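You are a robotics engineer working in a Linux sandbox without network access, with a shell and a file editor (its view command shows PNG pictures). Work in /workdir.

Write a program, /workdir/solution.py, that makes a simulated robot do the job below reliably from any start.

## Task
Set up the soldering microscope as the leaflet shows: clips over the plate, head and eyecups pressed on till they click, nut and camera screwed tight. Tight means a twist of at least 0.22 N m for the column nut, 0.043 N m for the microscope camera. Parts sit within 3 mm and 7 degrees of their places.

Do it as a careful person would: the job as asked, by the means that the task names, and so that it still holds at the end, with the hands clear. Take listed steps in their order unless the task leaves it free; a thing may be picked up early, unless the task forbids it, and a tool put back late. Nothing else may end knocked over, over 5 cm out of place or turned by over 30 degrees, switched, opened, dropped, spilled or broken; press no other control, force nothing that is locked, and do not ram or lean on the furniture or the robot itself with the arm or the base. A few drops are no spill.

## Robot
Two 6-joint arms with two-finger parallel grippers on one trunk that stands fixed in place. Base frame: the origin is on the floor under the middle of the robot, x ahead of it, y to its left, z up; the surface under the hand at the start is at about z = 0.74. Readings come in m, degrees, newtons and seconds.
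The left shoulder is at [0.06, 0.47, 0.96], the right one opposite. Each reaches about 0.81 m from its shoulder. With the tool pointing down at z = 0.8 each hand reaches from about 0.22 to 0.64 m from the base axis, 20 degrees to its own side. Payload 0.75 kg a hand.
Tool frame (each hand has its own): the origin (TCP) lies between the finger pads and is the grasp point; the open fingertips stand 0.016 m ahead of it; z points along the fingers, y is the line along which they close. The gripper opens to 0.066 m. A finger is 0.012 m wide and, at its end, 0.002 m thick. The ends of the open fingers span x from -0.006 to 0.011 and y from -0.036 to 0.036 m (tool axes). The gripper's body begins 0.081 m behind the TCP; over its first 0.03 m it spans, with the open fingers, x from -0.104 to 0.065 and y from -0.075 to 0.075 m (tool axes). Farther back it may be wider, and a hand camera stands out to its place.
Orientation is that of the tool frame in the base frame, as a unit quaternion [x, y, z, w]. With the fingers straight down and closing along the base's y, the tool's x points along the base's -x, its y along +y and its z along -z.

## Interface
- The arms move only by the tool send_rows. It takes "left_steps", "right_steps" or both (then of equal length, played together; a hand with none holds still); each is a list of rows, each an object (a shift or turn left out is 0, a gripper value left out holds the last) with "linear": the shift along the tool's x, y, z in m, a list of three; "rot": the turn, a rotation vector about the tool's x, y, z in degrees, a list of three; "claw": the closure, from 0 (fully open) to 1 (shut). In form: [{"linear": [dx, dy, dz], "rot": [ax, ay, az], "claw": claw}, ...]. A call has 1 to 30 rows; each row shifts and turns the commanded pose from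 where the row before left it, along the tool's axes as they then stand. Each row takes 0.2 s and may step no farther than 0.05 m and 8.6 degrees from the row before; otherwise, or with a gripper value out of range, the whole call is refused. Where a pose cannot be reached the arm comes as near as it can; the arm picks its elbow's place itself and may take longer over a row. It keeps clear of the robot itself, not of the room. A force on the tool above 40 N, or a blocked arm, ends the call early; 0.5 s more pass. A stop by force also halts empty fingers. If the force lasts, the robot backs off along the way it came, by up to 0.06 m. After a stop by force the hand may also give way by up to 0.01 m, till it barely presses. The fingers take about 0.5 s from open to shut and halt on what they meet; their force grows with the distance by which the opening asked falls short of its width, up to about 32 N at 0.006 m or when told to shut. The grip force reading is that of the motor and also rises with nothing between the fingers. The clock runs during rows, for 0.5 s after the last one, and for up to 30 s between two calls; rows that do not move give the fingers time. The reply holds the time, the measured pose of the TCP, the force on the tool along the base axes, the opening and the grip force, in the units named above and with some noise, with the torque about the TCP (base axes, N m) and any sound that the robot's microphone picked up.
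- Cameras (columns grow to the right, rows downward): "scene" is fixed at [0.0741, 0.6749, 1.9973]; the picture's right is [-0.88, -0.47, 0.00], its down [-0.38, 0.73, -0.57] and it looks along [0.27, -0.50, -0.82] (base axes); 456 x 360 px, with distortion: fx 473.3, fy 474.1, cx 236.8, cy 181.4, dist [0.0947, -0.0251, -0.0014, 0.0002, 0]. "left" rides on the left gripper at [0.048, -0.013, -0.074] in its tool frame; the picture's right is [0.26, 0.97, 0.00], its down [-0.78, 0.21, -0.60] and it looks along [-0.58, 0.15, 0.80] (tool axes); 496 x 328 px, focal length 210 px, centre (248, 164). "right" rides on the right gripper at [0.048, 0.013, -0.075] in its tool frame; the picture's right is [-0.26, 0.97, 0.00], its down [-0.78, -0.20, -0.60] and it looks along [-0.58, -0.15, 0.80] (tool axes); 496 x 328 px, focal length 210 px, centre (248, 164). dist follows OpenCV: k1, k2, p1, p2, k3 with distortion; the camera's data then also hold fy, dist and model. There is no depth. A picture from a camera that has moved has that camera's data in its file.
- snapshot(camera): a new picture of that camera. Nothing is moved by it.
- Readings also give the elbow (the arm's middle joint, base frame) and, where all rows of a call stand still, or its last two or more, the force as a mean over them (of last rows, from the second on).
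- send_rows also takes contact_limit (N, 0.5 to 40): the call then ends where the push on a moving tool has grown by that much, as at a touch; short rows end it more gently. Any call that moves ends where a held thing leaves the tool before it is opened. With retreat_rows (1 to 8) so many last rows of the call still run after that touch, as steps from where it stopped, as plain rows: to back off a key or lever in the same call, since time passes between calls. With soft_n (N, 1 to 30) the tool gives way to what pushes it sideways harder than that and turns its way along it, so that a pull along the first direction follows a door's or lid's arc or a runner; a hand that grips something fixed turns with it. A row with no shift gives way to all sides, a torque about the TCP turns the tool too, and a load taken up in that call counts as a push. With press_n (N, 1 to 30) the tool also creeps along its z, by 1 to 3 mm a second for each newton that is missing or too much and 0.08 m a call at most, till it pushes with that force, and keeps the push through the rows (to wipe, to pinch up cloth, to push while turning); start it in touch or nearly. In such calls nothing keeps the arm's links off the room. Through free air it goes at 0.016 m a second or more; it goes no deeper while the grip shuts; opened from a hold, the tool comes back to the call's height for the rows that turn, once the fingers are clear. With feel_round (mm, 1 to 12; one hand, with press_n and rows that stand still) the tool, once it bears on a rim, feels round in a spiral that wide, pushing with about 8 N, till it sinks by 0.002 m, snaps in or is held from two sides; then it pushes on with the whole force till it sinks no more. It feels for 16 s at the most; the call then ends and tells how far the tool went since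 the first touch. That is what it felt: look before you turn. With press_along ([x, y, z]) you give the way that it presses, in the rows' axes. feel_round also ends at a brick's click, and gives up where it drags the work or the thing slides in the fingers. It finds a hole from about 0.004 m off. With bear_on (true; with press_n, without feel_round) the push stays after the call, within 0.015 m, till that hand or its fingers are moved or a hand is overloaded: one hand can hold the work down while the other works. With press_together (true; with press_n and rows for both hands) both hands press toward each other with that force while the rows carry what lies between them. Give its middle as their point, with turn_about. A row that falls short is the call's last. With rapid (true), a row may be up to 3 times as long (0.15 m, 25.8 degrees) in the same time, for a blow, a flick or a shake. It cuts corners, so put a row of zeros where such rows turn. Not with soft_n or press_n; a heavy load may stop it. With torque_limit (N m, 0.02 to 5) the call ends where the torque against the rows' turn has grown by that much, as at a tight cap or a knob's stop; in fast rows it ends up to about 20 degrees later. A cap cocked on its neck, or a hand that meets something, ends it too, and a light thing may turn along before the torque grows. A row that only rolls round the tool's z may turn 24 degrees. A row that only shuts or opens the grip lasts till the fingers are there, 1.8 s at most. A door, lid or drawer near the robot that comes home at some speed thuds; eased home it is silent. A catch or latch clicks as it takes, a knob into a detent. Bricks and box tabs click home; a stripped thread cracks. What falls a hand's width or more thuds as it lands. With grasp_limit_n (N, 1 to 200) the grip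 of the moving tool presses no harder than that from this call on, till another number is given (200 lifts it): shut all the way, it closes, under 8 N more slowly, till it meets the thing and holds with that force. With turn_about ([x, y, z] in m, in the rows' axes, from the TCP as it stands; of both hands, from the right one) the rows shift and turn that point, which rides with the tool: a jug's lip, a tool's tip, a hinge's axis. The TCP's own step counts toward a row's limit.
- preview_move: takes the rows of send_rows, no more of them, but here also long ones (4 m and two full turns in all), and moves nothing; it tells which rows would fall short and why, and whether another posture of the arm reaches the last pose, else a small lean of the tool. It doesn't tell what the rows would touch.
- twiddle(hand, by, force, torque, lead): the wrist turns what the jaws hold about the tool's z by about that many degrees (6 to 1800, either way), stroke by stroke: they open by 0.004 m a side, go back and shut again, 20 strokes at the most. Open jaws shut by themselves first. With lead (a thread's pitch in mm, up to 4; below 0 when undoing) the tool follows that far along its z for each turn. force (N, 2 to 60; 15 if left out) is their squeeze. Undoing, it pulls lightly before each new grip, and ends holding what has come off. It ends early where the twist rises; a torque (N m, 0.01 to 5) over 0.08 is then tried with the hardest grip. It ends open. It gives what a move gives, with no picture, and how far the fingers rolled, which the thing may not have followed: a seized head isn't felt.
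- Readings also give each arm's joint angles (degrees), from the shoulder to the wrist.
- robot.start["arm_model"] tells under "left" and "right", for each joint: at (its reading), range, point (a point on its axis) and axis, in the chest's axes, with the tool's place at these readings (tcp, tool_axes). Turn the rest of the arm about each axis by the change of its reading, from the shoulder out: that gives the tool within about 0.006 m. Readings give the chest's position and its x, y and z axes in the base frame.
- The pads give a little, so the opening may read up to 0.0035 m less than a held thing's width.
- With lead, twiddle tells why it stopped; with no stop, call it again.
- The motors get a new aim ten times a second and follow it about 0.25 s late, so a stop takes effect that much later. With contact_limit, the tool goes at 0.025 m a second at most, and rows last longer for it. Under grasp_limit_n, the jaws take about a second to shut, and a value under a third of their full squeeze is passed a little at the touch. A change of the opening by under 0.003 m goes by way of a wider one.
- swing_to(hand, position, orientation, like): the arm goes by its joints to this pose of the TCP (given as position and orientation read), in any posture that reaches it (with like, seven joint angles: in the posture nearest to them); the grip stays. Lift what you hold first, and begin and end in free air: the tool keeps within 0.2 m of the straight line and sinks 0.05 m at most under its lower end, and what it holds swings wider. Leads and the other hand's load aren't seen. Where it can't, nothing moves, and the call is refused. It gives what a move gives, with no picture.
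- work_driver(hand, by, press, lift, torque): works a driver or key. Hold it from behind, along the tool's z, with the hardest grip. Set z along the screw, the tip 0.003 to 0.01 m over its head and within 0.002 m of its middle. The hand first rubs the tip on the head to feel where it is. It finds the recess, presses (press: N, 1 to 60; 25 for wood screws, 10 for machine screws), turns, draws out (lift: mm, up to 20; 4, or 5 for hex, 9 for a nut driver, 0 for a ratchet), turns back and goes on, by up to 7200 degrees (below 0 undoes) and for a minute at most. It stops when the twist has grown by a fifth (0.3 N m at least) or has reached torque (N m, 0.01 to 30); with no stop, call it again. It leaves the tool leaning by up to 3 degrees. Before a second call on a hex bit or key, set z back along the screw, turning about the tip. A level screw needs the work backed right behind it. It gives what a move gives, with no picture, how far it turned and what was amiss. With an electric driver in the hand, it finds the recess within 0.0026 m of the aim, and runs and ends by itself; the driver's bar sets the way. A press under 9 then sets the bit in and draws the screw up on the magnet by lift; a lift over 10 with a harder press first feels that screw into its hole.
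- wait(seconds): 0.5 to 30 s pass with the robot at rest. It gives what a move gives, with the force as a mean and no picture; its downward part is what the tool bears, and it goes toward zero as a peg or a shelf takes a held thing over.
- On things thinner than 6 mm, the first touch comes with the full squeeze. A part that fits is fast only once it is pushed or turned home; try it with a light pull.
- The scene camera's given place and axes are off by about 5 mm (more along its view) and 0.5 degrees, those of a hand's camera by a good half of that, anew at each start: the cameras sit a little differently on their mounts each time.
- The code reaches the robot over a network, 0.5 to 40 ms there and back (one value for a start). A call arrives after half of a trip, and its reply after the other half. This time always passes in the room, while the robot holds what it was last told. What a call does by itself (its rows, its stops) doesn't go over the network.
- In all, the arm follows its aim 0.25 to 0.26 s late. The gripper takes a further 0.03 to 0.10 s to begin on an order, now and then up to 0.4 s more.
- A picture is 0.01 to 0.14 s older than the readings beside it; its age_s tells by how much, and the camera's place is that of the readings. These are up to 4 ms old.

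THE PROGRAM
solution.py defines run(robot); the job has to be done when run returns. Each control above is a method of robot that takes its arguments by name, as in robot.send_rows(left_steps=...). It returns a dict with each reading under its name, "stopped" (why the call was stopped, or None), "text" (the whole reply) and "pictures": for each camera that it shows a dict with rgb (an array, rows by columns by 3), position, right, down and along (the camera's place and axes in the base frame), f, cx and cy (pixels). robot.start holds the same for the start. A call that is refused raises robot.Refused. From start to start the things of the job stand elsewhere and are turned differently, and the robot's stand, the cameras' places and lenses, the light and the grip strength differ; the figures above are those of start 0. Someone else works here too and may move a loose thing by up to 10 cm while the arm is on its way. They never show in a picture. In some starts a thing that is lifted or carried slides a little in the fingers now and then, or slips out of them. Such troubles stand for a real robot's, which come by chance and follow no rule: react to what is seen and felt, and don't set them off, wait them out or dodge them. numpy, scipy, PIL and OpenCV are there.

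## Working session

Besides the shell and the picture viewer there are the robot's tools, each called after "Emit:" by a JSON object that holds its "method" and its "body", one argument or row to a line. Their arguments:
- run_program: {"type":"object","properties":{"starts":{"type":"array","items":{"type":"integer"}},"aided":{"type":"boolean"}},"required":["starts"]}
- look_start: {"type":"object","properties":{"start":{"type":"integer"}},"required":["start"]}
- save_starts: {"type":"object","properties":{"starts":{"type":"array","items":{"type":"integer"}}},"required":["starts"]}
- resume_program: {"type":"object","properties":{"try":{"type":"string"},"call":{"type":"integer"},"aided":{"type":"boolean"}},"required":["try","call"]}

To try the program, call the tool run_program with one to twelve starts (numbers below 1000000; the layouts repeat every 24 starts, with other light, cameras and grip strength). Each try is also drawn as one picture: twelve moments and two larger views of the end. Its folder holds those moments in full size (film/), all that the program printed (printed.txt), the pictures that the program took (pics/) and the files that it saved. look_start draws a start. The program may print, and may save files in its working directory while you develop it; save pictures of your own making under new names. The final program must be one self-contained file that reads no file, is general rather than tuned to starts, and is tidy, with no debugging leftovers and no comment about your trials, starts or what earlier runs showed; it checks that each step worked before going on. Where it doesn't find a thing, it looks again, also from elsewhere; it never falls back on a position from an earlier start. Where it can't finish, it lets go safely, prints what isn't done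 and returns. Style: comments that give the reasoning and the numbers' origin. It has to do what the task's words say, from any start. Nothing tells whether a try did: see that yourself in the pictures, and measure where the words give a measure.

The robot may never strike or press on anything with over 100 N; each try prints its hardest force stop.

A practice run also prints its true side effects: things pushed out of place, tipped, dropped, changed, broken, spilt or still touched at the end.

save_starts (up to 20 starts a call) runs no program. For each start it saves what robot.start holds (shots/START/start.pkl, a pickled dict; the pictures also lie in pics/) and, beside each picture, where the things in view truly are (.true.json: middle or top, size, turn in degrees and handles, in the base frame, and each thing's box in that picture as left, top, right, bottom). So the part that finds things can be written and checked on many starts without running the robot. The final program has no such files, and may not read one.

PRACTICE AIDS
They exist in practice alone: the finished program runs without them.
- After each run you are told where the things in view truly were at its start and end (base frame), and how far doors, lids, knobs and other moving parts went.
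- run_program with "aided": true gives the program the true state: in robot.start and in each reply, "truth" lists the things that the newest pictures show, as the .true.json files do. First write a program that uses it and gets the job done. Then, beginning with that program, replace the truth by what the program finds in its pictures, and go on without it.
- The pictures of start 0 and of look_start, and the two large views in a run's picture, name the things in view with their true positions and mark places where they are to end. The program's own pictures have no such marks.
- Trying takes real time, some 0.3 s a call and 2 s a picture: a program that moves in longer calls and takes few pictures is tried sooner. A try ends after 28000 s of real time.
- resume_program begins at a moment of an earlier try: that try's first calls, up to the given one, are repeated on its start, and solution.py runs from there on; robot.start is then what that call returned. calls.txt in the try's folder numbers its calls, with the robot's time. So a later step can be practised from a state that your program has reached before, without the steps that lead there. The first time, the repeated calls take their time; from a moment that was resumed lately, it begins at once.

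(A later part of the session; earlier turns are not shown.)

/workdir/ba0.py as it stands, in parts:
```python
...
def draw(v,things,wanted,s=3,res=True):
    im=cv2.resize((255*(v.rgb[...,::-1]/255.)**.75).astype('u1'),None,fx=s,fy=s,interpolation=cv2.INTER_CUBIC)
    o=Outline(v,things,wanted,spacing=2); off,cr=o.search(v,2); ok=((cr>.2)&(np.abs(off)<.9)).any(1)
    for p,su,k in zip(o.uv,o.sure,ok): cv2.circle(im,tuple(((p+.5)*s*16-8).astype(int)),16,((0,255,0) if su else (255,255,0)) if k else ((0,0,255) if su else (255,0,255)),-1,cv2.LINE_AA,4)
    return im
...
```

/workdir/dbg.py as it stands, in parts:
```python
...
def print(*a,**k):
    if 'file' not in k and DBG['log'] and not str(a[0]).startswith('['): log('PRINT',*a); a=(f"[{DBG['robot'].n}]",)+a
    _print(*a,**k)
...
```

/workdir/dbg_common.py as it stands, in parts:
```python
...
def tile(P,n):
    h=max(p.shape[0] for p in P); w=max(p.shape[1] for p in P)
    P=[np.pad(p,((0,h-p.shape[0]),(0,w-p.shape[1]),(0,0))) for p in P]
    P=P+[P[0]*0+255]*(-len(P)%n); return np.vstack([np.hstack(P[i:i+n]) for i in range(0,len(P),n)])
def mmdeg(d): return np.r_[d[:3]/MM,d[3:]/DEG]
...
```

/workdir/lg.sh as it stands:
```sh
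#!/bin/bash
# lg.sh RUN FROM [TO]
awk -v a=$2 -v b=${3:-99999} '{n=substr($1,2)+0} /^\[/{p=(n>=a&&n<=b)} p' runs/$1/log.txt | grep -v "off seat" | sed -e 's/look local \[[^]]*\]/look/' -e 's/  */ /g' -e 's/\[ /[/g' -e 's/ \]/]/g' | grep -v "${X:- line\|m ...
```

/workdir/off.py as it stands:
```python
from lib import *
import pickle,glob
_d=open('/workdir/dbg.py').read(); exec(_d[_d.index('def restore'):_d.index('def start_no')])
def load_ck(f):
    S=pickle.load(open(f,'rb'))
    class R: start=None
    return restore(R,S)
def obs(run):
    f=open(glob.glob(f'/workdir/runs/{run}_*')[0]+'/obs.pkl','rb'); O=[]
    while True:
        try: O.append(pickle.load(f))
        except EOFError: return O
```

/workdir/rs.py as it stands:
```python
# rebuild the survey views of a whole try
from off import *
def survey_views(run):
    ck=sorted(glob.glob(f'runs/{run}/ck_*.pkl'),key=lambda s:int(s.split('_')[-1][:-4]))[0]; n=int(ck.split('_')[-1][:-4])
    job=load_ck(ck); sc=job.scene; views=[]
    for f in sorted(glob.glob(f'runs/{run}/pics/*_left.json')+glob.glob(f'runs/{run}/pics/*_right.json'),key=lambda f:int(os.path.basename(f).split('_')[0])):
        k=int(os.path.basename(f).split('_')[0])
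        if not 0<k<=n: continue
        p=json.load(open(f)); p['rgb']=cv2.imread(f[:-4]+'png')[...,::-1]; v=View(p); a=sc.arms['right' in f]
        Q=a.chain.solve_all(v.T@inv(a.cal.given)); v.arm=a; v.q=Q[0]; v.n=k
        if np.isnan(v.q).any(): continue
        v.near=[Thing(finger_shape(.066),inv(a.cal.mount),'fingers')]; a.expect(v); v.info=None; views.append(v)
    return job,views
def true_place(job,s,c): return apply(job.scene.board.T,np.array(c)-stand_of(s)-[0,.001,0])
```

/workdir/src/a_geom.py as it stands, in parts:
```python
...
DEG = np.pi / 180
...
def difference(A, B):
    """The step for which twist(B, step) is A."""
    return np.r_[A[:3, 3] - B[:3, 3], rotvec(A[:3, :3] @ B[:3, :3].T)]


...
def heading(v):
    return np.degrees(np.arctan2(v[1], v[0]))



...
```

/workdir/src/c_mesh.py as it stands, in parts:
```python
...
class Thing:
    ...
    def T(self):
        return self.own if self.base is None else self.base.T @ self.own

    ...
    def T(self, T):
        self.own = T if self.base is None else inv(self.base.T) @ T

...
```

View /workdir/v/a.jpg

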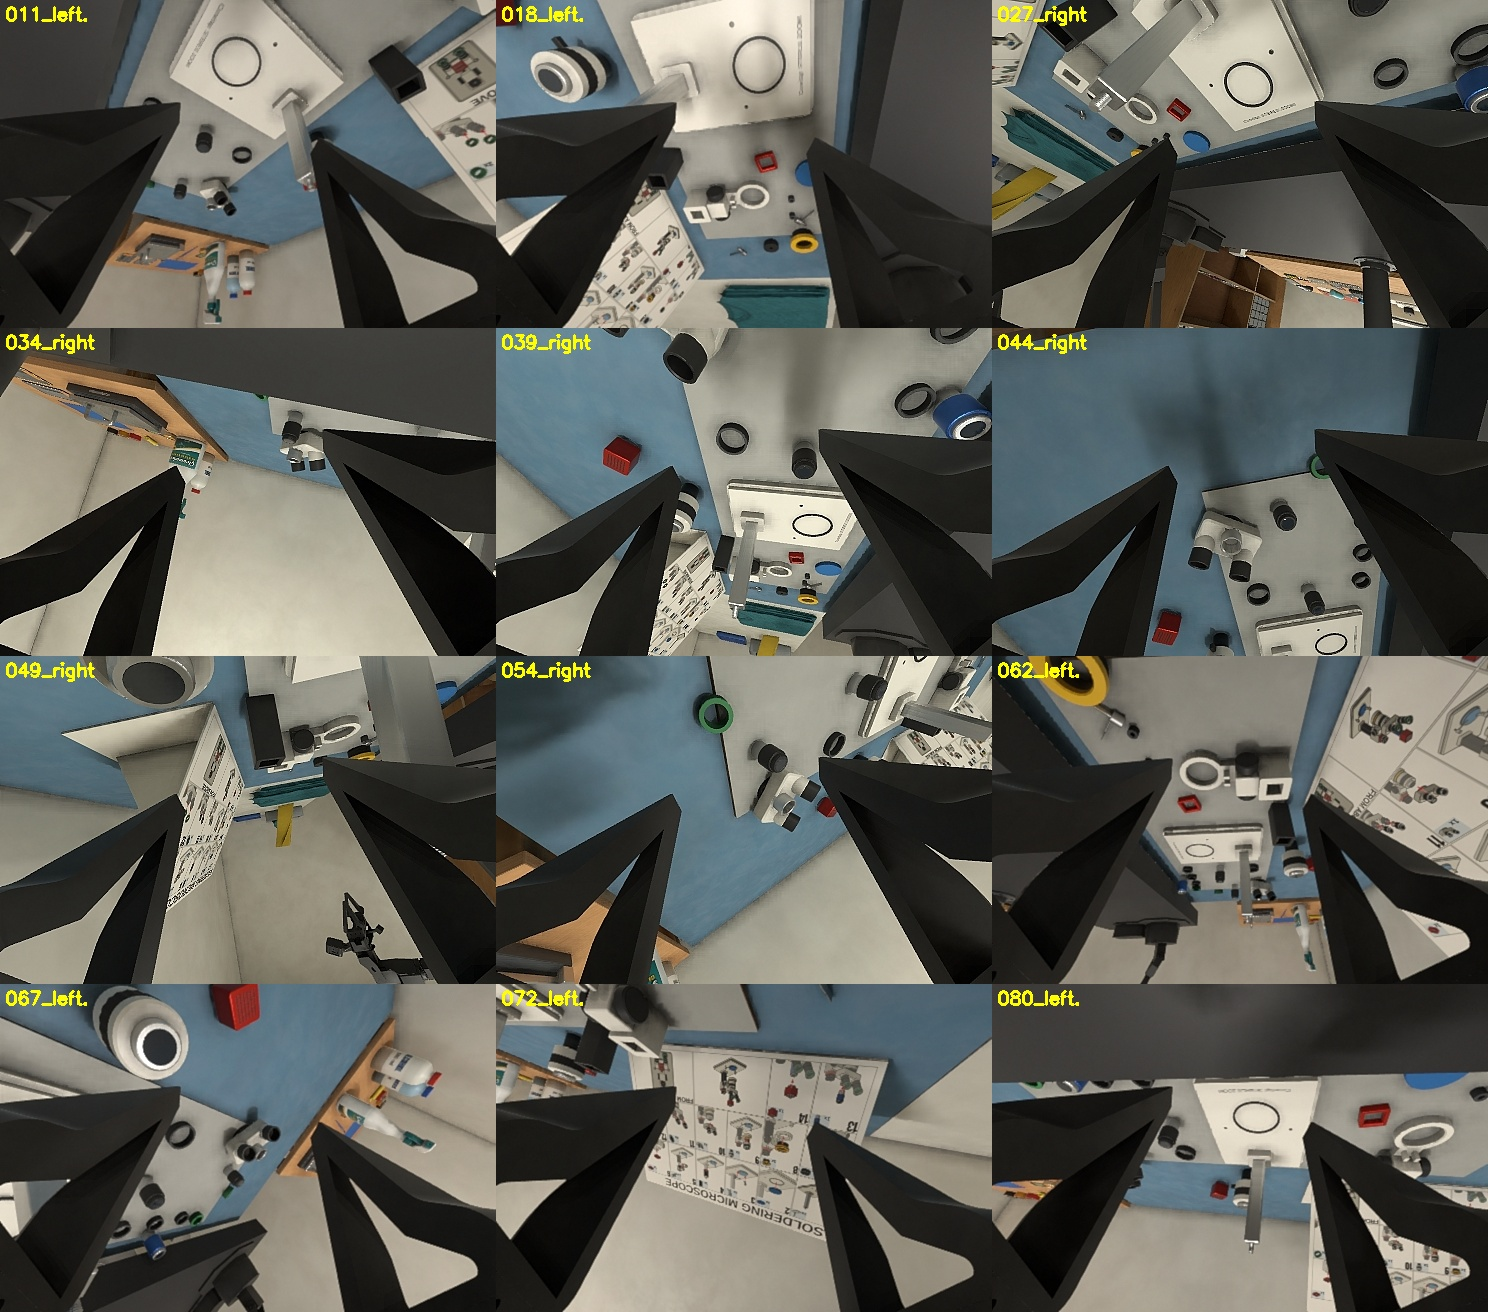

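```bash
cd /workdir && cat src/h_survey.py && X="mass\| line" ./lg.sh 050_start1 0 200 | cut -c1-190 | head -40
```

```text
# ---------------------------------------------------------------- a first look round

WORK_X, WORK_Y = (-0.19, 0.38), (-0.59, 0.59)           # the bench within the arms' reach, in the board's axes


def sweep(T, xs, ys, yaws, score):
    """Slides a pose over the table to where it scores best, on a coarse grid and then on a fine one."""
    for fine in (False, True):
        tried = grid(xs, ys, yaws)
        places = poses(turns(EZ, tried[:, 2])[:, :3, :3] @ T[:3, :3], T[:3, 3] + tried * [1, 1, 0])
        T = places[score(T, places, fine).argmax()]
        xs, ys, yaws = (np.linspace(-1.5, 1.5, 13) * (line[1] - line[0]) for line in (xs, ys, yaws))
    return T


def find_board(view, scene):
    """The board with the stand, by their edges in the scene camera's picture."""
    def score(T, places, fine):
        scene.set_board(T)
        outline = Outline(view, [scene.trunk] + scene.fixed, scene.marks, spacing=3, most=40)
        return edge_scores(view, outline, inv(view.T) @ places @ inv(T) @ view.T, 1.2 if fine else 2.5)

    scene.set_board(sweep(shift(0.42, 0, TABLE_Z + BOARD_THICKNESS), np.arange(-.16, .17, .012), np.arange(-.36, .37, .012),
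                          np.arange(-30, 31, 2.5), score))


def find_leaflet(views, scene):
    """The leaflet behind the board: where the pictures are bright just within its outline and less so just outside.
    An arm may hide it from any one camera, so all pictures count."""
    ups, acrosses = np.linspace(25, 270, 7), np.linspace(-190, 190, 8)

    def outline(grown):
        points = np.vstack([grid([0], [-210 - grown, 210 + grown], ups), grid([0], acrosses, [-grown, 297 + grown])])
        return apply(turn(EY, 30), points * MM)

    def score(_, places, fine):
        total = np.zeros(len(places))
        for view in views:
            red = view.smooth(1)[..., 0]                # the blue table is dark in it
            paper, seen = np.minimum(red / np.quantile(red, 0.97), 1), inv(view.T) @ places
            within, outside = (view.pixels(carry(seen, outline(k * (4 if fine else 10)))) for k in (-1, 1))
            total += ((lookup(paper, within) - lookup(paper, outside)) * view.inside(within) * view.inside(outside)).sum(1)
        return total

    scene.leaflet.T = sweep(scene.board.T @ at(180, 300, -8), np.arange(-.03, .13, .015), np.arange(-.24, .25, .015),
                            np.arange(-24, 25, 3), score)


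def in_sight(arm, q, points):
    """Which points the hand's camera would show in these postures, with their offsets from it."""
    cameras = arm.cal.tool(q) @ arm.cal.mount
    offsets = points - cameras[:, None, :3, 3]
    local = offsets @ cameras[:, :3, :3]
    u, v = (local[..., k] / np.maximum(local[..., 2], 1e-4) for k in (0, 1))
    # The open fingers leave free the picture's top and a strip down its middle.
    free = (v < -0.28) | (np.abs(u) < 0.24)
    return free & (np.abs(u) < 1.1) & (np.abs(v) < 0.72) & (local[..., 2] > 0.04), offsets


def outlooks(arm, centres, distances, rng):
    """Free postures from which the hand's camera looks at these points from various sides."""
    count = len(centres)
    outward = np.degrees(np.arctan2(*(centres - arm.chain.shoulder)[:, 1::-1].T))
    T = (turns(EZ, outward + rng.uniform(-70, 70, count)) @ turns(EY, 180 - rng.uniform(-15, 55, count))
         @ turns(EZ, rng.uniform(-100, 100, count)))
    ray = arm.cal.mount[:3, :3] @ unit([0, -0.45, 1])
    T[:, :3, 3] = centres - np.einsum("nij,nj->ni", T[:, :3, :3], arm.cal.mount[:3, 3] + np.outer(distances, ray))
    q = arm.angles(T)
    return q[(arm.room(q) > 8) & (np.abs(q[:, 3]) < 80 * DEG) & (np.abs(q[:, 5]) < 130 * DEG)]


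def plan_survey(arms, scene, spots, views, count, distances, rng):
    """Postures that, added to some views, see each of the spots from near by and from several sides."""
    def sightings(arm, q):
        seen, offsets = in_sight(arm, q, spots)
        far, ray = np.linalg.norm(offsets, axis=2), unit(offsets)
        return (np.eye(3) - ray[..., None] * ray[..., None, :]) * (seen * (0.3 / np.maximum(far, 0.2)) ** 3)[..., None, None]

    options, gains, balls = [], [], hand_balls(Arm.WIDEST)
    for arm in arms:
        q = outlooks(arm, spots[rng.integers(len(spots), size=2500)], rng.uniform(*distances, 2500), rng)
        # Parts may stand anywhere: the hand stays 25 mm above the tallest.
        q = q[(carry(arm.cal.tool(q), balls[:, :3])[..., 2] - balls[:, 3]).min(1) > TABLE_Z + 0.123][:300]
        q = q[arm.gaps(q, Arm.WIDEST) > 25 * MM]
        gains.append(sightings(arm, q))
        options += [(arm, posture) for posture in q]
    gains, chosen = np.concatenate(gains), []
    known = sum((sightings(view.arm, view.q[None])[0] for view in views), np.tile(0.3 * np.eye(3), (len(spots), 1, 1)))
    for _ in range(min(count, len(options))):
        best = np.trace(np.linalg.inv(known + gains), axis1=2, axis2=3).sum(1).argmin()
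        known, gains[best] = known + gains[best], 0
        chosen.append(options[best])
    return chosen


def in_turn(postures, start):
    """Orders postures so that each is near the one before."""
    left, ordered = list(postures), []
    while left:
        start = left.pop(int(np.argmin([np.abs(q - start).max() for q in left])))
        ordered.append(start)
    return ordered


def orient(view, scene):
    """Fits a hand camera's pose to the board and the stand, and teaches its arm. Returns whether that worked."""
    view.arm.expect(view)
    doubt = 2.5 * np.degrees(np.sqrt(np.diag(np.linalg.inv(view.info))[3:].max()))
    if doubt > 1.5:
        aim_camera(view, scene.things, scene.marks, min(np.ceil(doubt) + 1, 8))
    view.info = np.linalg.inv(np.linalg.inv(view.info) + 25 * UNMODELLED)
    found = fit([view], scene.things, {}, scene.marks, (8, 5, 3, 2) if doubt > 1.5 else (5, 3, 2))
    share, count = np.array(list(found.values())).T
    good = count.sum() > 60 and share @ count > 0.45 * count.sum()
    if good:
        view.arm.cal.learn([view])
    return good


def tour(scene, planned):
    """Takes a picture from each planned posture."""
    views = []
    for arm in sorted(scene.arms, key=lambda arm: arm.parked):
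        for k, posture in enumerate(in_turn([q for owner, q in planned if owner is arm], arm.q)):
            try:
                scene.use(arm).travel(posture, anchored=k == 0)
            except NoWay:
                continue
            views.append(arm.look())
            orient(views[-1], scene)
    for view in views:
        view.arm.expect(view)
        view.info = None
    return views


def bench_spots(scene):
    spots = apply(scene.board.T, grid(np.arange(*WORK_X, .045)[:-1] + .03, np.arange(*WORK_Y, .045)[:-2] + .05, [0.02]))
    near = np.min([np.linalg.norm(spots - arm.chain.shoulder, axis=1) for arm in scene.arms], 0) < 0.74
    return spots[near & (scene.clearance(spots[:, None] + 0.08 * EZ, 0.04, [scene.stand] + scene.parts) > 0)]


def first_survey(robot, scene, rng):
    """Pictures of the whole bench from the hands' cameras, which are calibrated on the way."""
    overviews, planned = [View(robot.start["pictures"]["scene"])], []
    find_board(overviews[0], scene)
    find_leaflet(overviews, scene)
    scene.use(None)
    overviews.append(View(robot.snapshot(camera="scene")["pictures"]["scene"]))
    find_board(overviews[1], scene)
    find_leaflet(overviews, scene)
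    for arm in scene.arms:
        # The stand has the most edges, so the first looks go to it, from sides as different as may be.
        q = outlooks(arm, np.tile(apply(scene.stand.T, [-0.03, 0, 0.02]), (600, 1)), rng.uniform(0.27, 0.33, 600), rng)
        q = q[(arm.gaps(q, Arm.WIDEST) > 29 * MM) & (arm.cal.tool(q)[:, 2, 3] > TABLE_Z + 0.18)]
        planned += [(arm, q[k]) for k in (np.abs(q[:, 5]).argmin(), q[:, 5].argmin(), q[:, 5].argmax())]
    views = tour(scene, planned)
    find_leaflet(overviews + views, scene)
    views += tour(scene, plan_survey(scene.arms, scene, bench_spots(scene), views, 16, (0.24, 0.36), rng))
    for view in views:
        orient(view, scene)
    for view in views:
        view.arm.expect(view)
        view.info = None
    find_leaflet(views, scene)
    fit(views, scene.things, {scene.leaflet: information(scene.leaflet.T, (15, 15, 2), (0.5, 1.5, 3))}, (), (12, 8, 4, 2))
    return views
[143] survey [0.76, 0.36, 0.44, 1.16, 0.1, 0.85, 0.41, 0.93, 0.17, 0.95, 0.31, 1.02, 0.7, 0.84, 0.78, 0.93] 10
[143] CHECKPOINT survey real 814s cpu 426s
[143] PLAN stage plate left cost 2.2 lean 0 rank 1 final True 2s
[148] look stand [-0.1 -0. -0.] 0.81 | stage plate 0.69/275 d[0.4 0.3 0.3 -0.3 0.4 -0.1] truth-me [-0.4 -0.6 -0.3] tilt 0/0
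[150] look stand [-0.2 -0.1 -0.] 0.78 | stage plate 0.61/592 d[0. 0.1 0.4 -0.2 0.3 1.1] truth-me [-0.4 -0.7 -0.4] tilt 0/0
[153] grip 0.0 -> 57.7 33.4 [0. -0.1 0.1 0. -0. 0.3]
[155] look stand [-0.2 -0.1 -0.] 0.78 | held 0.53/328 d[0.5 -0.4 1. 0. -2.8 0.1] truth-me [-0.4 -0.7 -0.] tilt 0/3
[157] REPLY send_rows stopped in row 7 (left hand): the held thing left the tool; the commanded pose is now the measured one {}
[157] PRINT Trying again: the left arm was stopped: stopped in row 7 (left hand): the held thing left the tool; the commanded pose is now the measured one.
[159] grip 33.0 -> 33.1 0.1 [1.7 -2.2 5.9 -0.8 -0.5 -0.1]
[160] grip 66.0 -> 65.9 0.1 [1.7 -1. 5.5 -0.8 -0.5 -0.3]
[183] PLAN stage plate left cost 2.4 lean 0 rank 0 final True 2s
[186] look stand [-0.2 -0. 0.] 0.84 | stage plate 0.64/278 d[-0.3 0.3 0.4 0. -0.1 0.7] truth-me [0.4 -0. -0.4] tilt 0/0
[188] look stand [-0.1 -0.1 0.1] 0.85 | stage plate 0.61/609 d[-0. -0. 0.4 0.4 0.3 -0.9] truth-me [0.4 0. -0.4] tilt 0/0
[191] grip 0.0 -> 58.3 33.7 [0.4 -0.6 -0.1 -0.1 -0.2 -0.5]
[193] look stand [-0.1 -0.2 0.1] 0.87 | held 0.73/351 d[-0. 0. 0.4 0.1 0. -0.1] truth-me [-0.4 0.3 0.2] tilt 1/0
[196] look stand [-0.1 -0. 0.1] 0.77 | held 0.69/346 d[0.8 -0.3 0.2 -0.7 -2.5 -0.2] truth-me [0.4 -0.3 0.7] tilt 1/3
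[198] look stand [-0.1 0.1 0.1] 0.74 | held 0.69/348 d[0.1 0.1 0. 0.1 -0.4 0.] truth-me [0.7 -0.7 0.5] tilt 2/1
[200] touch() h 11.7 -> 0.2 off [0.4 -0.6 -0.3 -0.3 -0.1] F [-1.7 0. 10.9]
[200] enter() h 11.7 -> 0.2 off [0.4 -0.6 -0.3 -0.3 -0.1] F [-1.7 0. 10.9]
```

```bash
cd /workdir && cat src/e_vision.py; cat > t41.py <<'E'
from rs import *
run=sys.argv[1]
job,views=survey_views(run); sc=job.scene
print('board',sc.board.T[:3,3],heading(sc.board.T[:3,0]),'leaflet',sc.leaflet.T[:3,3],heading(sc.leaflet.T[:3,0]))
for a in sc.arms: print(a.side,mmdeg(a.cal.values[:6]),a.cal.values[6:12]/DEG,mmdeg(a.cal.values[12:]),len(a.cal.samples))
P=[]
for v in views[:int(sys.argv[2])]:
    smp=min(v.arm.cal.samples,key=lambda s:np.abs(s.q-v.q).max())
    print(v.n,v.arm.side,f'{np.abs(smp.q-v.q).max()/DEG:.1f}',mmdeg(difference(smp.T,v.T)),mmdeg(np.sqrt(np.diag(smp.covariance))))
    im=draw(v,sc.things,sc.marks+[sc.leaflet]+sc.parts,1); cv2.putText(im,str(v.n),(5,20),0,.6,(0,255,255),2); P.append(im)
cv2.imwrite('v/a.jpg',tile(P[:16],4))
E
python t41.py 050_start1 50
```

```text
# ---------------------------------------------------------------- fitting shapes to pictures

class View:
    """A picture without distortion and the camera's pose. `near` holds what rides with the
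    camera (fingers, a held part), at poses in the camera's axes."""

    def __init__(self, picture):
        self.f = float(picture["f"])
        self.centre = np.array([picture["cx"], picture["cy"]], float) - 0.5   # pixel middles at whole numbers
        rgb = np.ascontiguousarray(picture["rgb"])
        if picture.get("dist") is not None:
            K = np.array([[self.f, 0, self.centre[0]], [0, self.f, self.centre[1]], [0, 0, 1]])
            lens = K.copy()
            lens[1, 1] = picture.get("fy", self.f)
            rgb = cv2.undistort(rgb, lens, np.array(picture["dist"], float), None, K)
        self.rgb = rgb
        self.size = np.array(rgb.shape[1::-1])
        axes = np.array([picture["right"], picture["down"], picture["along"]], float).T
        self.T = pose(Rotation.from_matrix(axes).as_matrix(), picture["position"])
        self.near, self.prior, self.info = [], self.T.copy(), None

    def smooth(self, sigma):
        return cv2.GaussianBlur(self.rgb.astype(np.float32), (0, 0), sigma)

    def pixels(self, local):
        return local[..., :2] / np.maximum(local[..., 2:], 1e-4) * self.f + self.centre

    def project(self, points):
        return self.pixels(apply(inv(self.T), points))

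    def rays(self, uv):
        return np.concatenate([(uv - self.centre) / self.f, np.ones(uv.shape[:-1] + (1,))], -1)

    def inside(self, uv, border=2):
        return ((uv >= border) & (uv <= self.size - 1 - border)).all(-1)

    def placed(self, things):
        """Each thing in sight, with its pose in the camera's axes."""
        back = inv(self.T)
        listed = [(t, back @ t.T) for t in things if t not in self.near] + [(t, t.T) for t in self.near]
        cone = np.arctan(np.linalg.norm(self.size) / 2 / self.f)
        middles = np.array([apply(M, t.shape.middle) for t, M in listed]).reshape(-1, 3)
        off = np.hypot(middles[:, 0], middles[:, 1]) * np.cos(cone) - middles[:, 2] * np.sin(cone)
        return [pair for pair, o in zip(listed, off) if o < pair[0].shape.radius]


def lookup(image, uv):
    flat = uv.reshape(-1, 2).astype(np.float32)
    width = 1024                                # remap takes no more than 32767 rows or columns
    grid = np.resize(flat, (len(flat) // width + 1, width, 2)) if len(flat) else np.zeros((1, 1, 2), np.float32)
    out = cv2.remap(image, grid, None, cv2.INTER_LINEAR, borderMode=cv2.BORDER_REPLICATE)
    return out.reshape((-1,) + image.shape[2:])[:len(flat)].reshape(uv.shape[:-1] + image.shape[2:])


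def shade(colours, upward):
    """The room's light comes from above: sides show about 0.7 of a top's brightness."""
    lit = np.array(colours, float)
    lit[..., :3] *= (0.68 + np.where(upward > 0, 0.32, 0.2) * upward)[..., None]
    return lit


def cast(view, placed, uv):
    """What each pixel should show: depth, shaded colour and the index into `placed` (-1: nothing known)."""
    depth, colour, which = np.full(len(uv), np.inf), np.zeros((len(uv), 4)), np.full(len(uv), -1)
    if not len(uv) or not placed:
        return depth, colour, which
    low, high = uv.min(0), uv.max(0)
    gathered = []
    for k, (thing, M) in enumerate(placed):
        shape = thing.shape
        middle = apply(M, shape.middle)
        if middle[2] > 1.5 * shape.radius:
            span = 2 * view.f * shape.radius / (middle[2] - shape.radius)
            if (view.pixels(middle) + span < low).any() or (view.pixels(middle) - span > high).any():
                continue
        normals, vertices = shape.normals @ M[:3, :3].T, apply(M, shape.vertices)
        front = (normals * vertices[shape.quads[:, 0]]).sum(1) < 0
        gathered.append((vertices[shape.quads[front]], normals[front], shape.colours[front], np.full(front.sum(), k)))
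    if not gathered:
        return depth, colour, which
    corners, normals, colours, owner = (np.concatenate(part) for part in zip(*gathered))
    # Faces and pixels meet in cells of 4 px, so that each face is tried on few pixels only.
    flat = view.pixels(corners)
    first = np.floor((np.maximum(flat.min(1), low) - low) / 4).astype(int)
    last = np.floor((np.minimum(flat.max(1), high) - low) / 4).astype(int)
    cell = ((uv - low) // 4).astype(int)
    columns, rows = cell.max(0) + 1
    key = cell[:, 1] * columns + cell[:, 0]
    order = np.argsort(key)
    starts = np.searchsorted(key[order], np.arange(columns * rows + 1))
    usable = (last >= first).all(1) & (corners[..., 2].max(1) > 0.005)
    face, row = spread(np.where(usable, last[:, 1] - first[:, 1] + 1, 0))
    begin = starts[(first[face, 1] + row) * columns + first[face, 0]]
    run, step = spread(starts[(first[face, 1] + row) * columns + last[face, 0] + 1] - begin)
    face, pixel = face[run], order[begin[run] + step]
    rays, sides = view.rays(uv), np.cross(corners, np.roll(corners, -1, 1))
    for side in range(4):
        within = np.einsum("ij,ij->i", sides[face, side], rays[pixel]) <= 1e-14
        face, pixel = face[within], pixel[within]
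    far = (normals * corners[:, 0]).sum(1)[face] / (np.einsum("ij,ij->i", normals[face], rays[pixel]) - 1e-15)
    order = np.argsort(-far)
    order = order[far[order] > 0]
    face, pixel = face[order], pixel[order]
    depth[pixel], which[pixel] = far[order], owner[face]
    colour[pixel] = shade(colours[face], normals[face] @ view.T[2, :3])
    return depth, colour, which


class Outline:
    """Points on the visible edges of some things, with the step in colour expected across each."""

    def __init__(self, view, things, wanted, spacing=2.5, most=450):
        placed = view.placed(things)
        parts = [(np.zeros((0, 3)), np.zeros((0, 3)), np.zeros(0, int), np.zeros(0, int), np.zeros((0, 3)))]
        for k, (thing, M) in enumerate(placed):
            if thing in wanted:
                points, tangents, source = self.along_edges(view, thing.shape, M, spacing, most)
                parts.append((points, tangents, np.full(len(points), k), np.full(len(points), wanted.index(thing)), source))
        points, tangents, own, owner, source = (np.concatenate(part) for part in zip(*parts))
        uv = view.pixels(points)
        way = unit(view.pixels(points + 1e-4 * tangents) - uv)
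        normal = np.c_[way[:, 1], -way[:, 0]]
        depth, colour, which = cast(view, placed, np.vstack([uv, uv + 1.2 * normal, uv - 1.2 * normal]))
        depth, colour, which = depth.reshape(3, -1), colour.reshape(3, -1, 4), which.reshape(3, -1)
        unknown = (which[1:] < 0).any(0)
        step = (colour[1, :, :3] - colour[2, :, :3]) / (colour[1:, :, :3].mean((0, 2)) + 25)[:, None]
        size = np.linalg.norm(step, axis=1) / np.sqrt(3)
        shiny = colour[1:, :, 3].any(0)
        # Something nearer right beside an edge would be taken for it.
        crowded = ((depth[1:] < points[:, 2] - 12 * MM) & (which[1:] != own)).any(0)
        keep = ((depth[0] > points[:, 2] - 1.5 * MM) & view.inside(uv, 3) & ~crowded & (which[1:] == own).any(0)
                & ((size > 0.08) | unknown | (shiny & (which[1] != which[2]))))
        self.sure = (~unknown & (size > np.where(shiny, 0.5, 0.25)))[keep]
        self.size = np.where(unknown, 0.3, size)[keep]
        self.points, self.tangents, self.uv, self.normal = points[keep], tangents[keep], uv[keep], normal[keep]
        self.step, self.owner, self.source = unit(step[keep]), owner[keep], source[keep]

    @staticmethod
    def along_edges(view, shape, M, spacing, most):
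        vertices = apply(M, shape.vertices)
        front = ((shape.normals @ M[:3, :3].T) * vertices[shape.quads[:, 0]]).sum(1) < 0
        a, b = front[shape.edges[:, 2]], front[shape.edges[:, 3]]
        shown = (a != b) | (shape.sharp & a)
        edges, spans = shape.edges[shown], shape.spans[shown]
        start, way = vertices[edges[:, 0]], vertices[edges[:, 1]] - vertices[edges[:, 0]]
        ends = start[:, None] + way[:, None] * spans[..., None]
        uv = view.pixels(ends)
        length = np.linalg.norm(uv[:, 1] - uv[:, 0], axis=1) * ((ends[..., 2] > 0.015).all(1) & view.inside(uv).any(1))
        total = np.r_[0, np.cumsum(length)]
        marks = np.arange(spacing / 2, total[-1], max(spacing, total[-1] / (3 * most)))
        piece = np.searchsorted(total, marks) - 1
        u = spans[piece, 0] + (marks - total[piece]) / length[piece] * (spans[piece, 1] - spans[piece, 0])
        return start[piece] + way[piece] * u[:, None], unit(way[piece]), np.c_[edges[piece, :2], u]

    def response(self, change, level):
        """How much a change of colour per pixel (..., points, 3) looks like the expected edge."""
        change = change / (level[..., None] + 25) / np.sqrt(3)
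        return np.where(self.sure, (change * self.step).sum(-1), np.linalg.norm(change, axis=-1))

    def search(self, view, reach):
        """The three best edges across each point: their offsets in px and how credible each is."""
        s = np.arange(-reach - 1, reach + 1.1, 0.5)
        line = self.uv + s[:, None, None] * self.normal
        side = np.c_[-self.normal[:, 1], self.normal[:, 0]]
        image = view.smooth(0.6)
        profile = sum(lookup(image, line + k * side) for k in (-1, 0, 1)) / 3
        r = self.response(profile[2:] - profile[:-2], profile[np.abs(s) < 2.1].mean((0, 2)))
        before, here, after = r[:-2], r[1:-1], r[2:]
        # A sharp step spreads over about two pixels; weak ones must still stand out of the grain.
        full = np.clip(0.3 * self.size, 0.07, 0.25)
        credit = np.clip((here - 0.018) / full, 0, 1.5) * (here >= before) * (here > after)
        credit *= view.inside(line[2:-2], 1)
        offsets = s[2:-2, None] + 0.25 * (after - before) / np.maximum(2 * here - before - after, 1e-6)
        best = np.argsort(-credit, axis=0)[:3]
        credit = np.take_along_axis(credit, best, 0)
        return np.where(credit > 0, np.take_along_axis(offsets, best, 0), 0).T, credit.T

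    def slopes(self, view):
        """Pixels across the edge for each metre that a point moves, in the camera's axes."""
        x, y, z = self.points.T
        across = self.normal * view.f / z[:, None]
        return np.c_[across, -(across[:, 0] * x + across[:, 1] * y) / z]


def information(T, shift_mm, turn_deg, lever=np.zeros(3)):
    """Inverse covariance of a pose that is known this well along and about the axes of T;
    the shift is that of the point at `lever` from its origin."""
    info, link = np.zeros((6, 6)), np.eye(6)
    for k, sigma in enumerate((np.ones(3) * shift_mm * MM, np.ones(3) * turn_deg * DEG)):
        info[3 * k:3 * k + 3, 3 * k:3 * k + 3] = T[:3, :3] @ np.diag(sigma ** -2.0) @ T[:3, :3].T
    link[:3, 3:] = np.cross(lever, np.eye(3))
    return link.T @ info @ link


EDGE_SIGMA = 1.2        # px; well above the scatter of 0.3, since neighbouring points err together


def fit(views, things, loose, marks=(), reaches=(6, 3, 2)):
    """Moves the things in `loose` (thing: information on its present pose; bases first) and each camera
    that has `info` until the edges of `loose` and `marks` lie on the pictures' edges.
    Returns for each of those things the share of its edge points found and their number."""
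    wanted = list(loose) + [t for t in marks if t not in loose]
    unknowns = list(loose) + [v for v in views if v.info is not None]
    priors = [(t.T.copy(), loose[t]) for t in loose] + [(v.prior, v.info) for v in unknowns[len(loose):]]
    count = 6 * len(unknowns)
    if not views:
        return {thing: (0.0, 0) for thing in wanted}
    for reach in reaches:
        blocks = []
        for view in views:
            outline = Outline(view, things, wanted)
            offsets, credit = outline.search(view, reach)
            slopes, J = outline.slopes(view), np.zeros((len(offsets), count))
            for k, thing in enumerate(wanted):
                own, riding = outline.owner == k, thing in view.near
                frame = np.eye(4) if riding else view.T
                g, X = slopes[own] @ frame[:3, :3].T, apply(frame, outline.points[own])
                mover = thing
                while mover not in loose and mover.base is not None:
                    mover = mover.base
                if mover in loose:
                    j = 6 * unknowns.index(mover)
                    J[own, j:j + 6] = np.c_[g, np.cross(X - mover.T[:3, 3], g)]
                if view.info is not None and not riding:
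                    j = 6 * unknowns.index(view)
                    J[own, j:j + 6] = -np.c_[g, np.cross(X - view.T[:3, 3], g)]
            blocks.append((J, offsets, credit, np.where(outline.sure, 1.0, 0.4), outline.owner))
        J, offsets, credit, trust, owner = (np.concatenate(part) for part in zip(*blocks))
        held, pull, step = np.zeros((count, count)), np.zeros(count), np.zeros(count)
        for k, (unknown, (T, info)) in enumerate(zip(unknowns, priors)):
            held[6 * k:6 * k + 6, 6 * k:6 * k + 6] = info
            pull[6 * k:6 * k + 6] = info @ difference(T, unknown.T)
        # Each point is shared among its candidate edges and "no edge"; the sharing narrows step by step.
        for sigma in np.geomspace(reach / 2, max(0.5, reach / 6), 7) if count else ():
            like = credit * np.exp(-0.5 * ((offsets - (J @ step)[:, None]) / sigma) ** 2)
            total = like.sum(1) + 1e-9
            weight = trust * total / (total + 0.25) / EDGE_SIGMA ** 2
            aim = (like * offsets).sum(1) / total
            step = np.linalg.solve(J.T @ (J * weight[:, None]) + held, J.T @ (weight * aim) + pull)
        for unknown, T in [(unknown, twist(unknown.T, own)) for unknown, own in zip(unknowns, step.reshape(-1, 6))]:
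            unknown.T = T
    found = (np.minimum(2 * credit, 1) * (np.abs(offsets - (J @ step)[:, None]) < 0.9)).max(1)
    if count:
        spread_of = np.linalg.inv(J.T @ (J * weight[:, None]) + held)
        for k, unknown in enumerate(unknowns):
            unknown.covariance = spread_of[6 * k:6 * k + 6, 6 * k:6 * k + 6]
    return {thing: ((trust * found)[owner == k].sum() / (trust[owner == k].sum() + 3), int((owner == k).sum()))
            for k, thing in enumerate(wanted)}


def edge_scores(view, outline, motions, blur=1.3):
    """How well an outline lies on edges after each of many rigid motions in the camera's axes."""
    image = view.smooth(blur)
    across, down = (cv2.Sobel(image, cv2.CV_32F, 1 - k, k, scale=1 / 8) for k in (0, 1))
    level, trust = image.mean(2), np.where(outline.sure, 1.0, 0.4)
    full = np.clip(0.3 * outline.size, 0.07, 0.25) / blur
    scores = []
    for M in np.array_split(motions, len(motions) * len(trust) // 150000 + 1):
        uv = view.pixels(outline.points @ M[:, :3, :3].transpose(0, 2, 1) + M[:, None, :3, 3])
        change = lookup(across, uv) * outline.normal[:, :1] + lookup(down, uv) * outline.normal[:, 1:]
        r = np.clip(outline.response(change, lookup(level, uv)) / full, -0.5, 1) * view.inside(uv)
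        scores.append(r @ trust / (trust.sum() + 3))
    return np.concatenate(scores)


def aim_camera(view, things, marks, degrees):
    """Turns a camera that may point wrong by this much so that the marks fall on the picture's edges."""
    for span, step, blur in ((degrees, 1.0, 2.5), (1.5, 0.5, 1.5)):
        outline = Outline(view, things, list(marks), spacing=6, most=70)
        line = np.arange(-span, span + 0.01, step)
        turns = np.array(list(itertools.product(line, line, np.arange(-span, span + 0.01, 2 * step)))) * DEG
        motions = np.tile(np.eye(4), (len(turns), 1, 1))
        motions[:, :3, :3] = Rotation.from_rotvec(turns).as_matrix()
        scores = edge_scores(view, outline, motions, blur)
        view.T = view.T @ inv(motions[scores.argmax()])
    return scores.max()

board [0.36 0.04 0.75] 0.0 leaflet [0.55 0.36 0.75] -1.2886749446495673
left [19.97 -7.62  0.61  0.01 -0.2   0.04] [ 0.24  0.16  0.17 -1.19  1.45  1.27] [ 1.28  0.04  0.15  0.17 -0.34  0.03] 29
right [ 13.32 -10.08   0.08   0.11  -0.06  -0.04] [-0.23 -0.01  0.19  0.93 -0.53 -0.42] [-0.45 -1.26  6.9  -0.35 -0.13 -0.  ] 28
11 left 0.1 [-0.4  -0.64  0.3   0.09  0.02 -0.03] [0.71 0.56 0.54 0.09 0.12 0.09]
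14 left 0.4 [-1.55 -0.21 -0.18  0.03 -0.17  0.03] [0.48 0.36 0.39 0.07 0.07 0.07]
18 left 0.4 [ 0.05  0.99 -0.05 -0.04  0.04 -0.03] [0.76 0.45 0.35 0.08 0.13 0.07]
25 right 0.2 [-0.16  0.74  0.11 -0.   -0.02 -0.05] [0.6  0.44 0.34 0.07 0.1  0.05]
27 right 0.2 [-1.26  0.6   0.41 -0.02 -0.06 -0.01] [0.25 0.3  0.24 0.05 0.05 0.05]
30 right 0.6 [-0.84 -0.83  0.12  0.06  0.1  -0.07] [0.7  0.56 0.51 0.09 0.13 0.07]
34 right 34.0 [ 54.92 160.48  50.41  24.44  33.14   5.55] [0.43 0.69 0.59 0.08 0.11 0.1 ]
37 right 0.9 [-1.26 -0.    0.18  0.01  0.01 -0.14] [1.04 1.07 1.39 0.21 0.16 0.22]
39 right 0.5 [-1.03  1.27  0.26 -0.   -0.01 -0.13] [0.58 0.27 0.31 0.06 0.09 0.05]
42 right 0.9 [-1.77  1.54 -0.13 -0.01  0.01 -0.19] [0.72 0.81 1.14 0.11 0.13 0.08]
44 right 0.4 [-0.34  1.97 -0.4  -0.12 -0.09 -0.09] [1.07 0.51 1.16 0.14 0.14 0.08]
46 right 0.8 [-1.55  1.18 -0.03 -0.01 -0.1  -0.02] [0.88 0.93 1.29 0.1  0.12 0.08]
49 right 0.2 [-0.52 -0.17  0.47 -0.15  0.03  0.04] [0.49 0.32 0.82 0.15 0.1  0.15]
51 right 0.2 [-0.68  0.06  0.3  -0.05  0.02 -0.05] [1.11 0.77 1.09 0.1  0.22 0.1 ]
54 right 0.1 [-0.14 -0.57 -0.39 -0.07  0.03 -0.05] [1.33 0.39 1.11 0.1  0.15 0.12]
60 left 0.9 [-0.58 -0.64  0.01  0.12  0.01  0.13] [1.44 0.49 1.05 0.11 0.14 0.13]
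62 left 0.3 [-1.04 -0.64 -0.01 -0.   -0.06 -0.  ] [0.81 0.44 0.45 0.06 0.13 0.06]
64 left 0.3 [-1.13 -0.33 -0.23 -0.    0.02  0.02] [0.98 0.42 0.9  0.08 0.14 0.07]
67 left 0.4 [-1.27 -0.65  0.16  0.11 -0.1   0.06] [0.58 1.01 0.99 0.15 0.15 0.07]
69 left 0.5 [-1.34 -0.62 -0.02  0.06 -0.1   0.09] [0.53 0.28 0.45 0.09 0.1  0.07]
72 left 0.6 [ 0.17 -0.65  0.87  0.1   0.08 -0.02] [1.69 0.61 1.3  0.13 0.22 0.18]
76 left 0.2 [ 0.67 -0.65  0.43 -0.02  0.06  0.14] [1.33 1.56 1.37 0.12 0.21 0.24]
80 left 0.3 [ 0.39 -0.14  0.3   0.11  0.04 -0.02] [0.35 0.6  0.54 0.06 0.09 0.09]
82 left 0.1 [ 0.05 -0.16 -0.    0.05  0.   -0.07] [0.51 0.82 0.62 0.1  0.13 0.1 ]
85 left 0.2 [-0.7   0.69 -0.47  0.03 -0.05  0.02] [1.66 1.46 1.98 0.36 0.36 0.13]
87 left 0.2 [-0.74 -0.7  -0.06  0.08  0.02  0.08] [1.07 1.63 1.57 0.31 0.22 0.11]
89 left 0.3 [-1.36 -0.1  -0.41  0.1  -0.09 -0.06] [0.82 0.65 0.95 0.23 0.17 0.08]
92 left 0.4 [-1.5  -0.2   0.09  0.08 -0.1   0.04] [0.89 0.6  0.52 0.08 0.15 0.08]
94 left 0.3 [-1.23 -0.86  0.65  0.01 -0.11  0.04] [0.33 0.3  0.68 0.13 0.09 0.07]
100 right 0.6 [-0.75  1.1   0.07 -0.03 -0.05 -0.08] [0.54 0.23 0.51 0.07 0.12 0.05]
102 right 0.6 [-1.11  1.2   0.15 -0.03 -0.11 -0.09] [0.41 0.33 0.46 0.09 0.09 0.04]
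104 right 0.1 [-0.   -0.13  0.18 -0.07 -0.01 -0.04] [0.77 0.74 1.   0.13 0.15 0.15]
107 right 0.2 [ 0.08  0.94 -0.17  0.01  0.   -0.07] [0.41 0.43 0.36 0.08 0.1  0.03]
109 right 0.1 [-0.35 -0.23  0.2  -0.03  0.04 -0.09] [0.43 0.69 0.59 0.08 0.11 0.1 ]
111 right 0.2 [-0.89 -0.16  0.43 -0.02  0.14 -0.11] [0.4  0.58 0.56 0.06 0.1  0.09]
113 right 0.2 [-1.06 -0.2   0.34  0.11  0.1  -0.07] [1.54 1.68 1.73 0.34 0.3  0.25]
117 right 0.2 [-0.22 -0.07  0.31 -0.04  0.15 -0.12] [0.35 0.73 0.64 0.07 0.11 0.11]
119 right 0.3 [-0.33 -0.06  0.4   0.03  0.17 -0.06] [0.98 1.23 1.06 0.11 0.16 0.19]
121 right 0.2 [-0.73  0.2   0.31 -0.02  0.08 -0.17] [1.13 1.45 1.07 0.12 0.16 0.19]
123 right 0.5 [-0.33 -0.25  0.12 -0.06  0.06 -0.02] [1.27 1.11 1.27 0.13 0.18 0.19]
125 right 0.3 [-0.76 -0.04  0.39 -0.1   0.02 -0.03] [0.92 1.15 1.34 0.15 0.3  0.31]
128 right 0.4 [-0.23  1.39  0.34 -0.16 -0.06 -0.04] [0.32 0.25 0.51 0.06 0.09 0.04]
133 left 0.5 [-1.16 -0.58  0.74  0.12  0.   -0.1 ] [0.42 0.24 0.47 0.08 0.11 0.07]
136 left 0.2 [-1.29  0.63 -0.29  0.04 -0.03  0.01] [1.5  2.06 2.04 0.51 0.36 0.09]
138 left 0.4 [-1.3   1.1  -0.05 -0.1  -0.04  0.03] [1.47 2.06 2.04 0.51 0.37 0.08]
140 left 0.9 [-1.28  1.43  0.11 -0.06 -0.04 -0.04] [1.31 1.35 1.14 0.33 0.32 0.04]
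142 left 0.2 [-0.06 -0.56  0.05  0.02  0.02 -0.06] [0.41 0.57 0.62 0.11 0.11 0.06]
```

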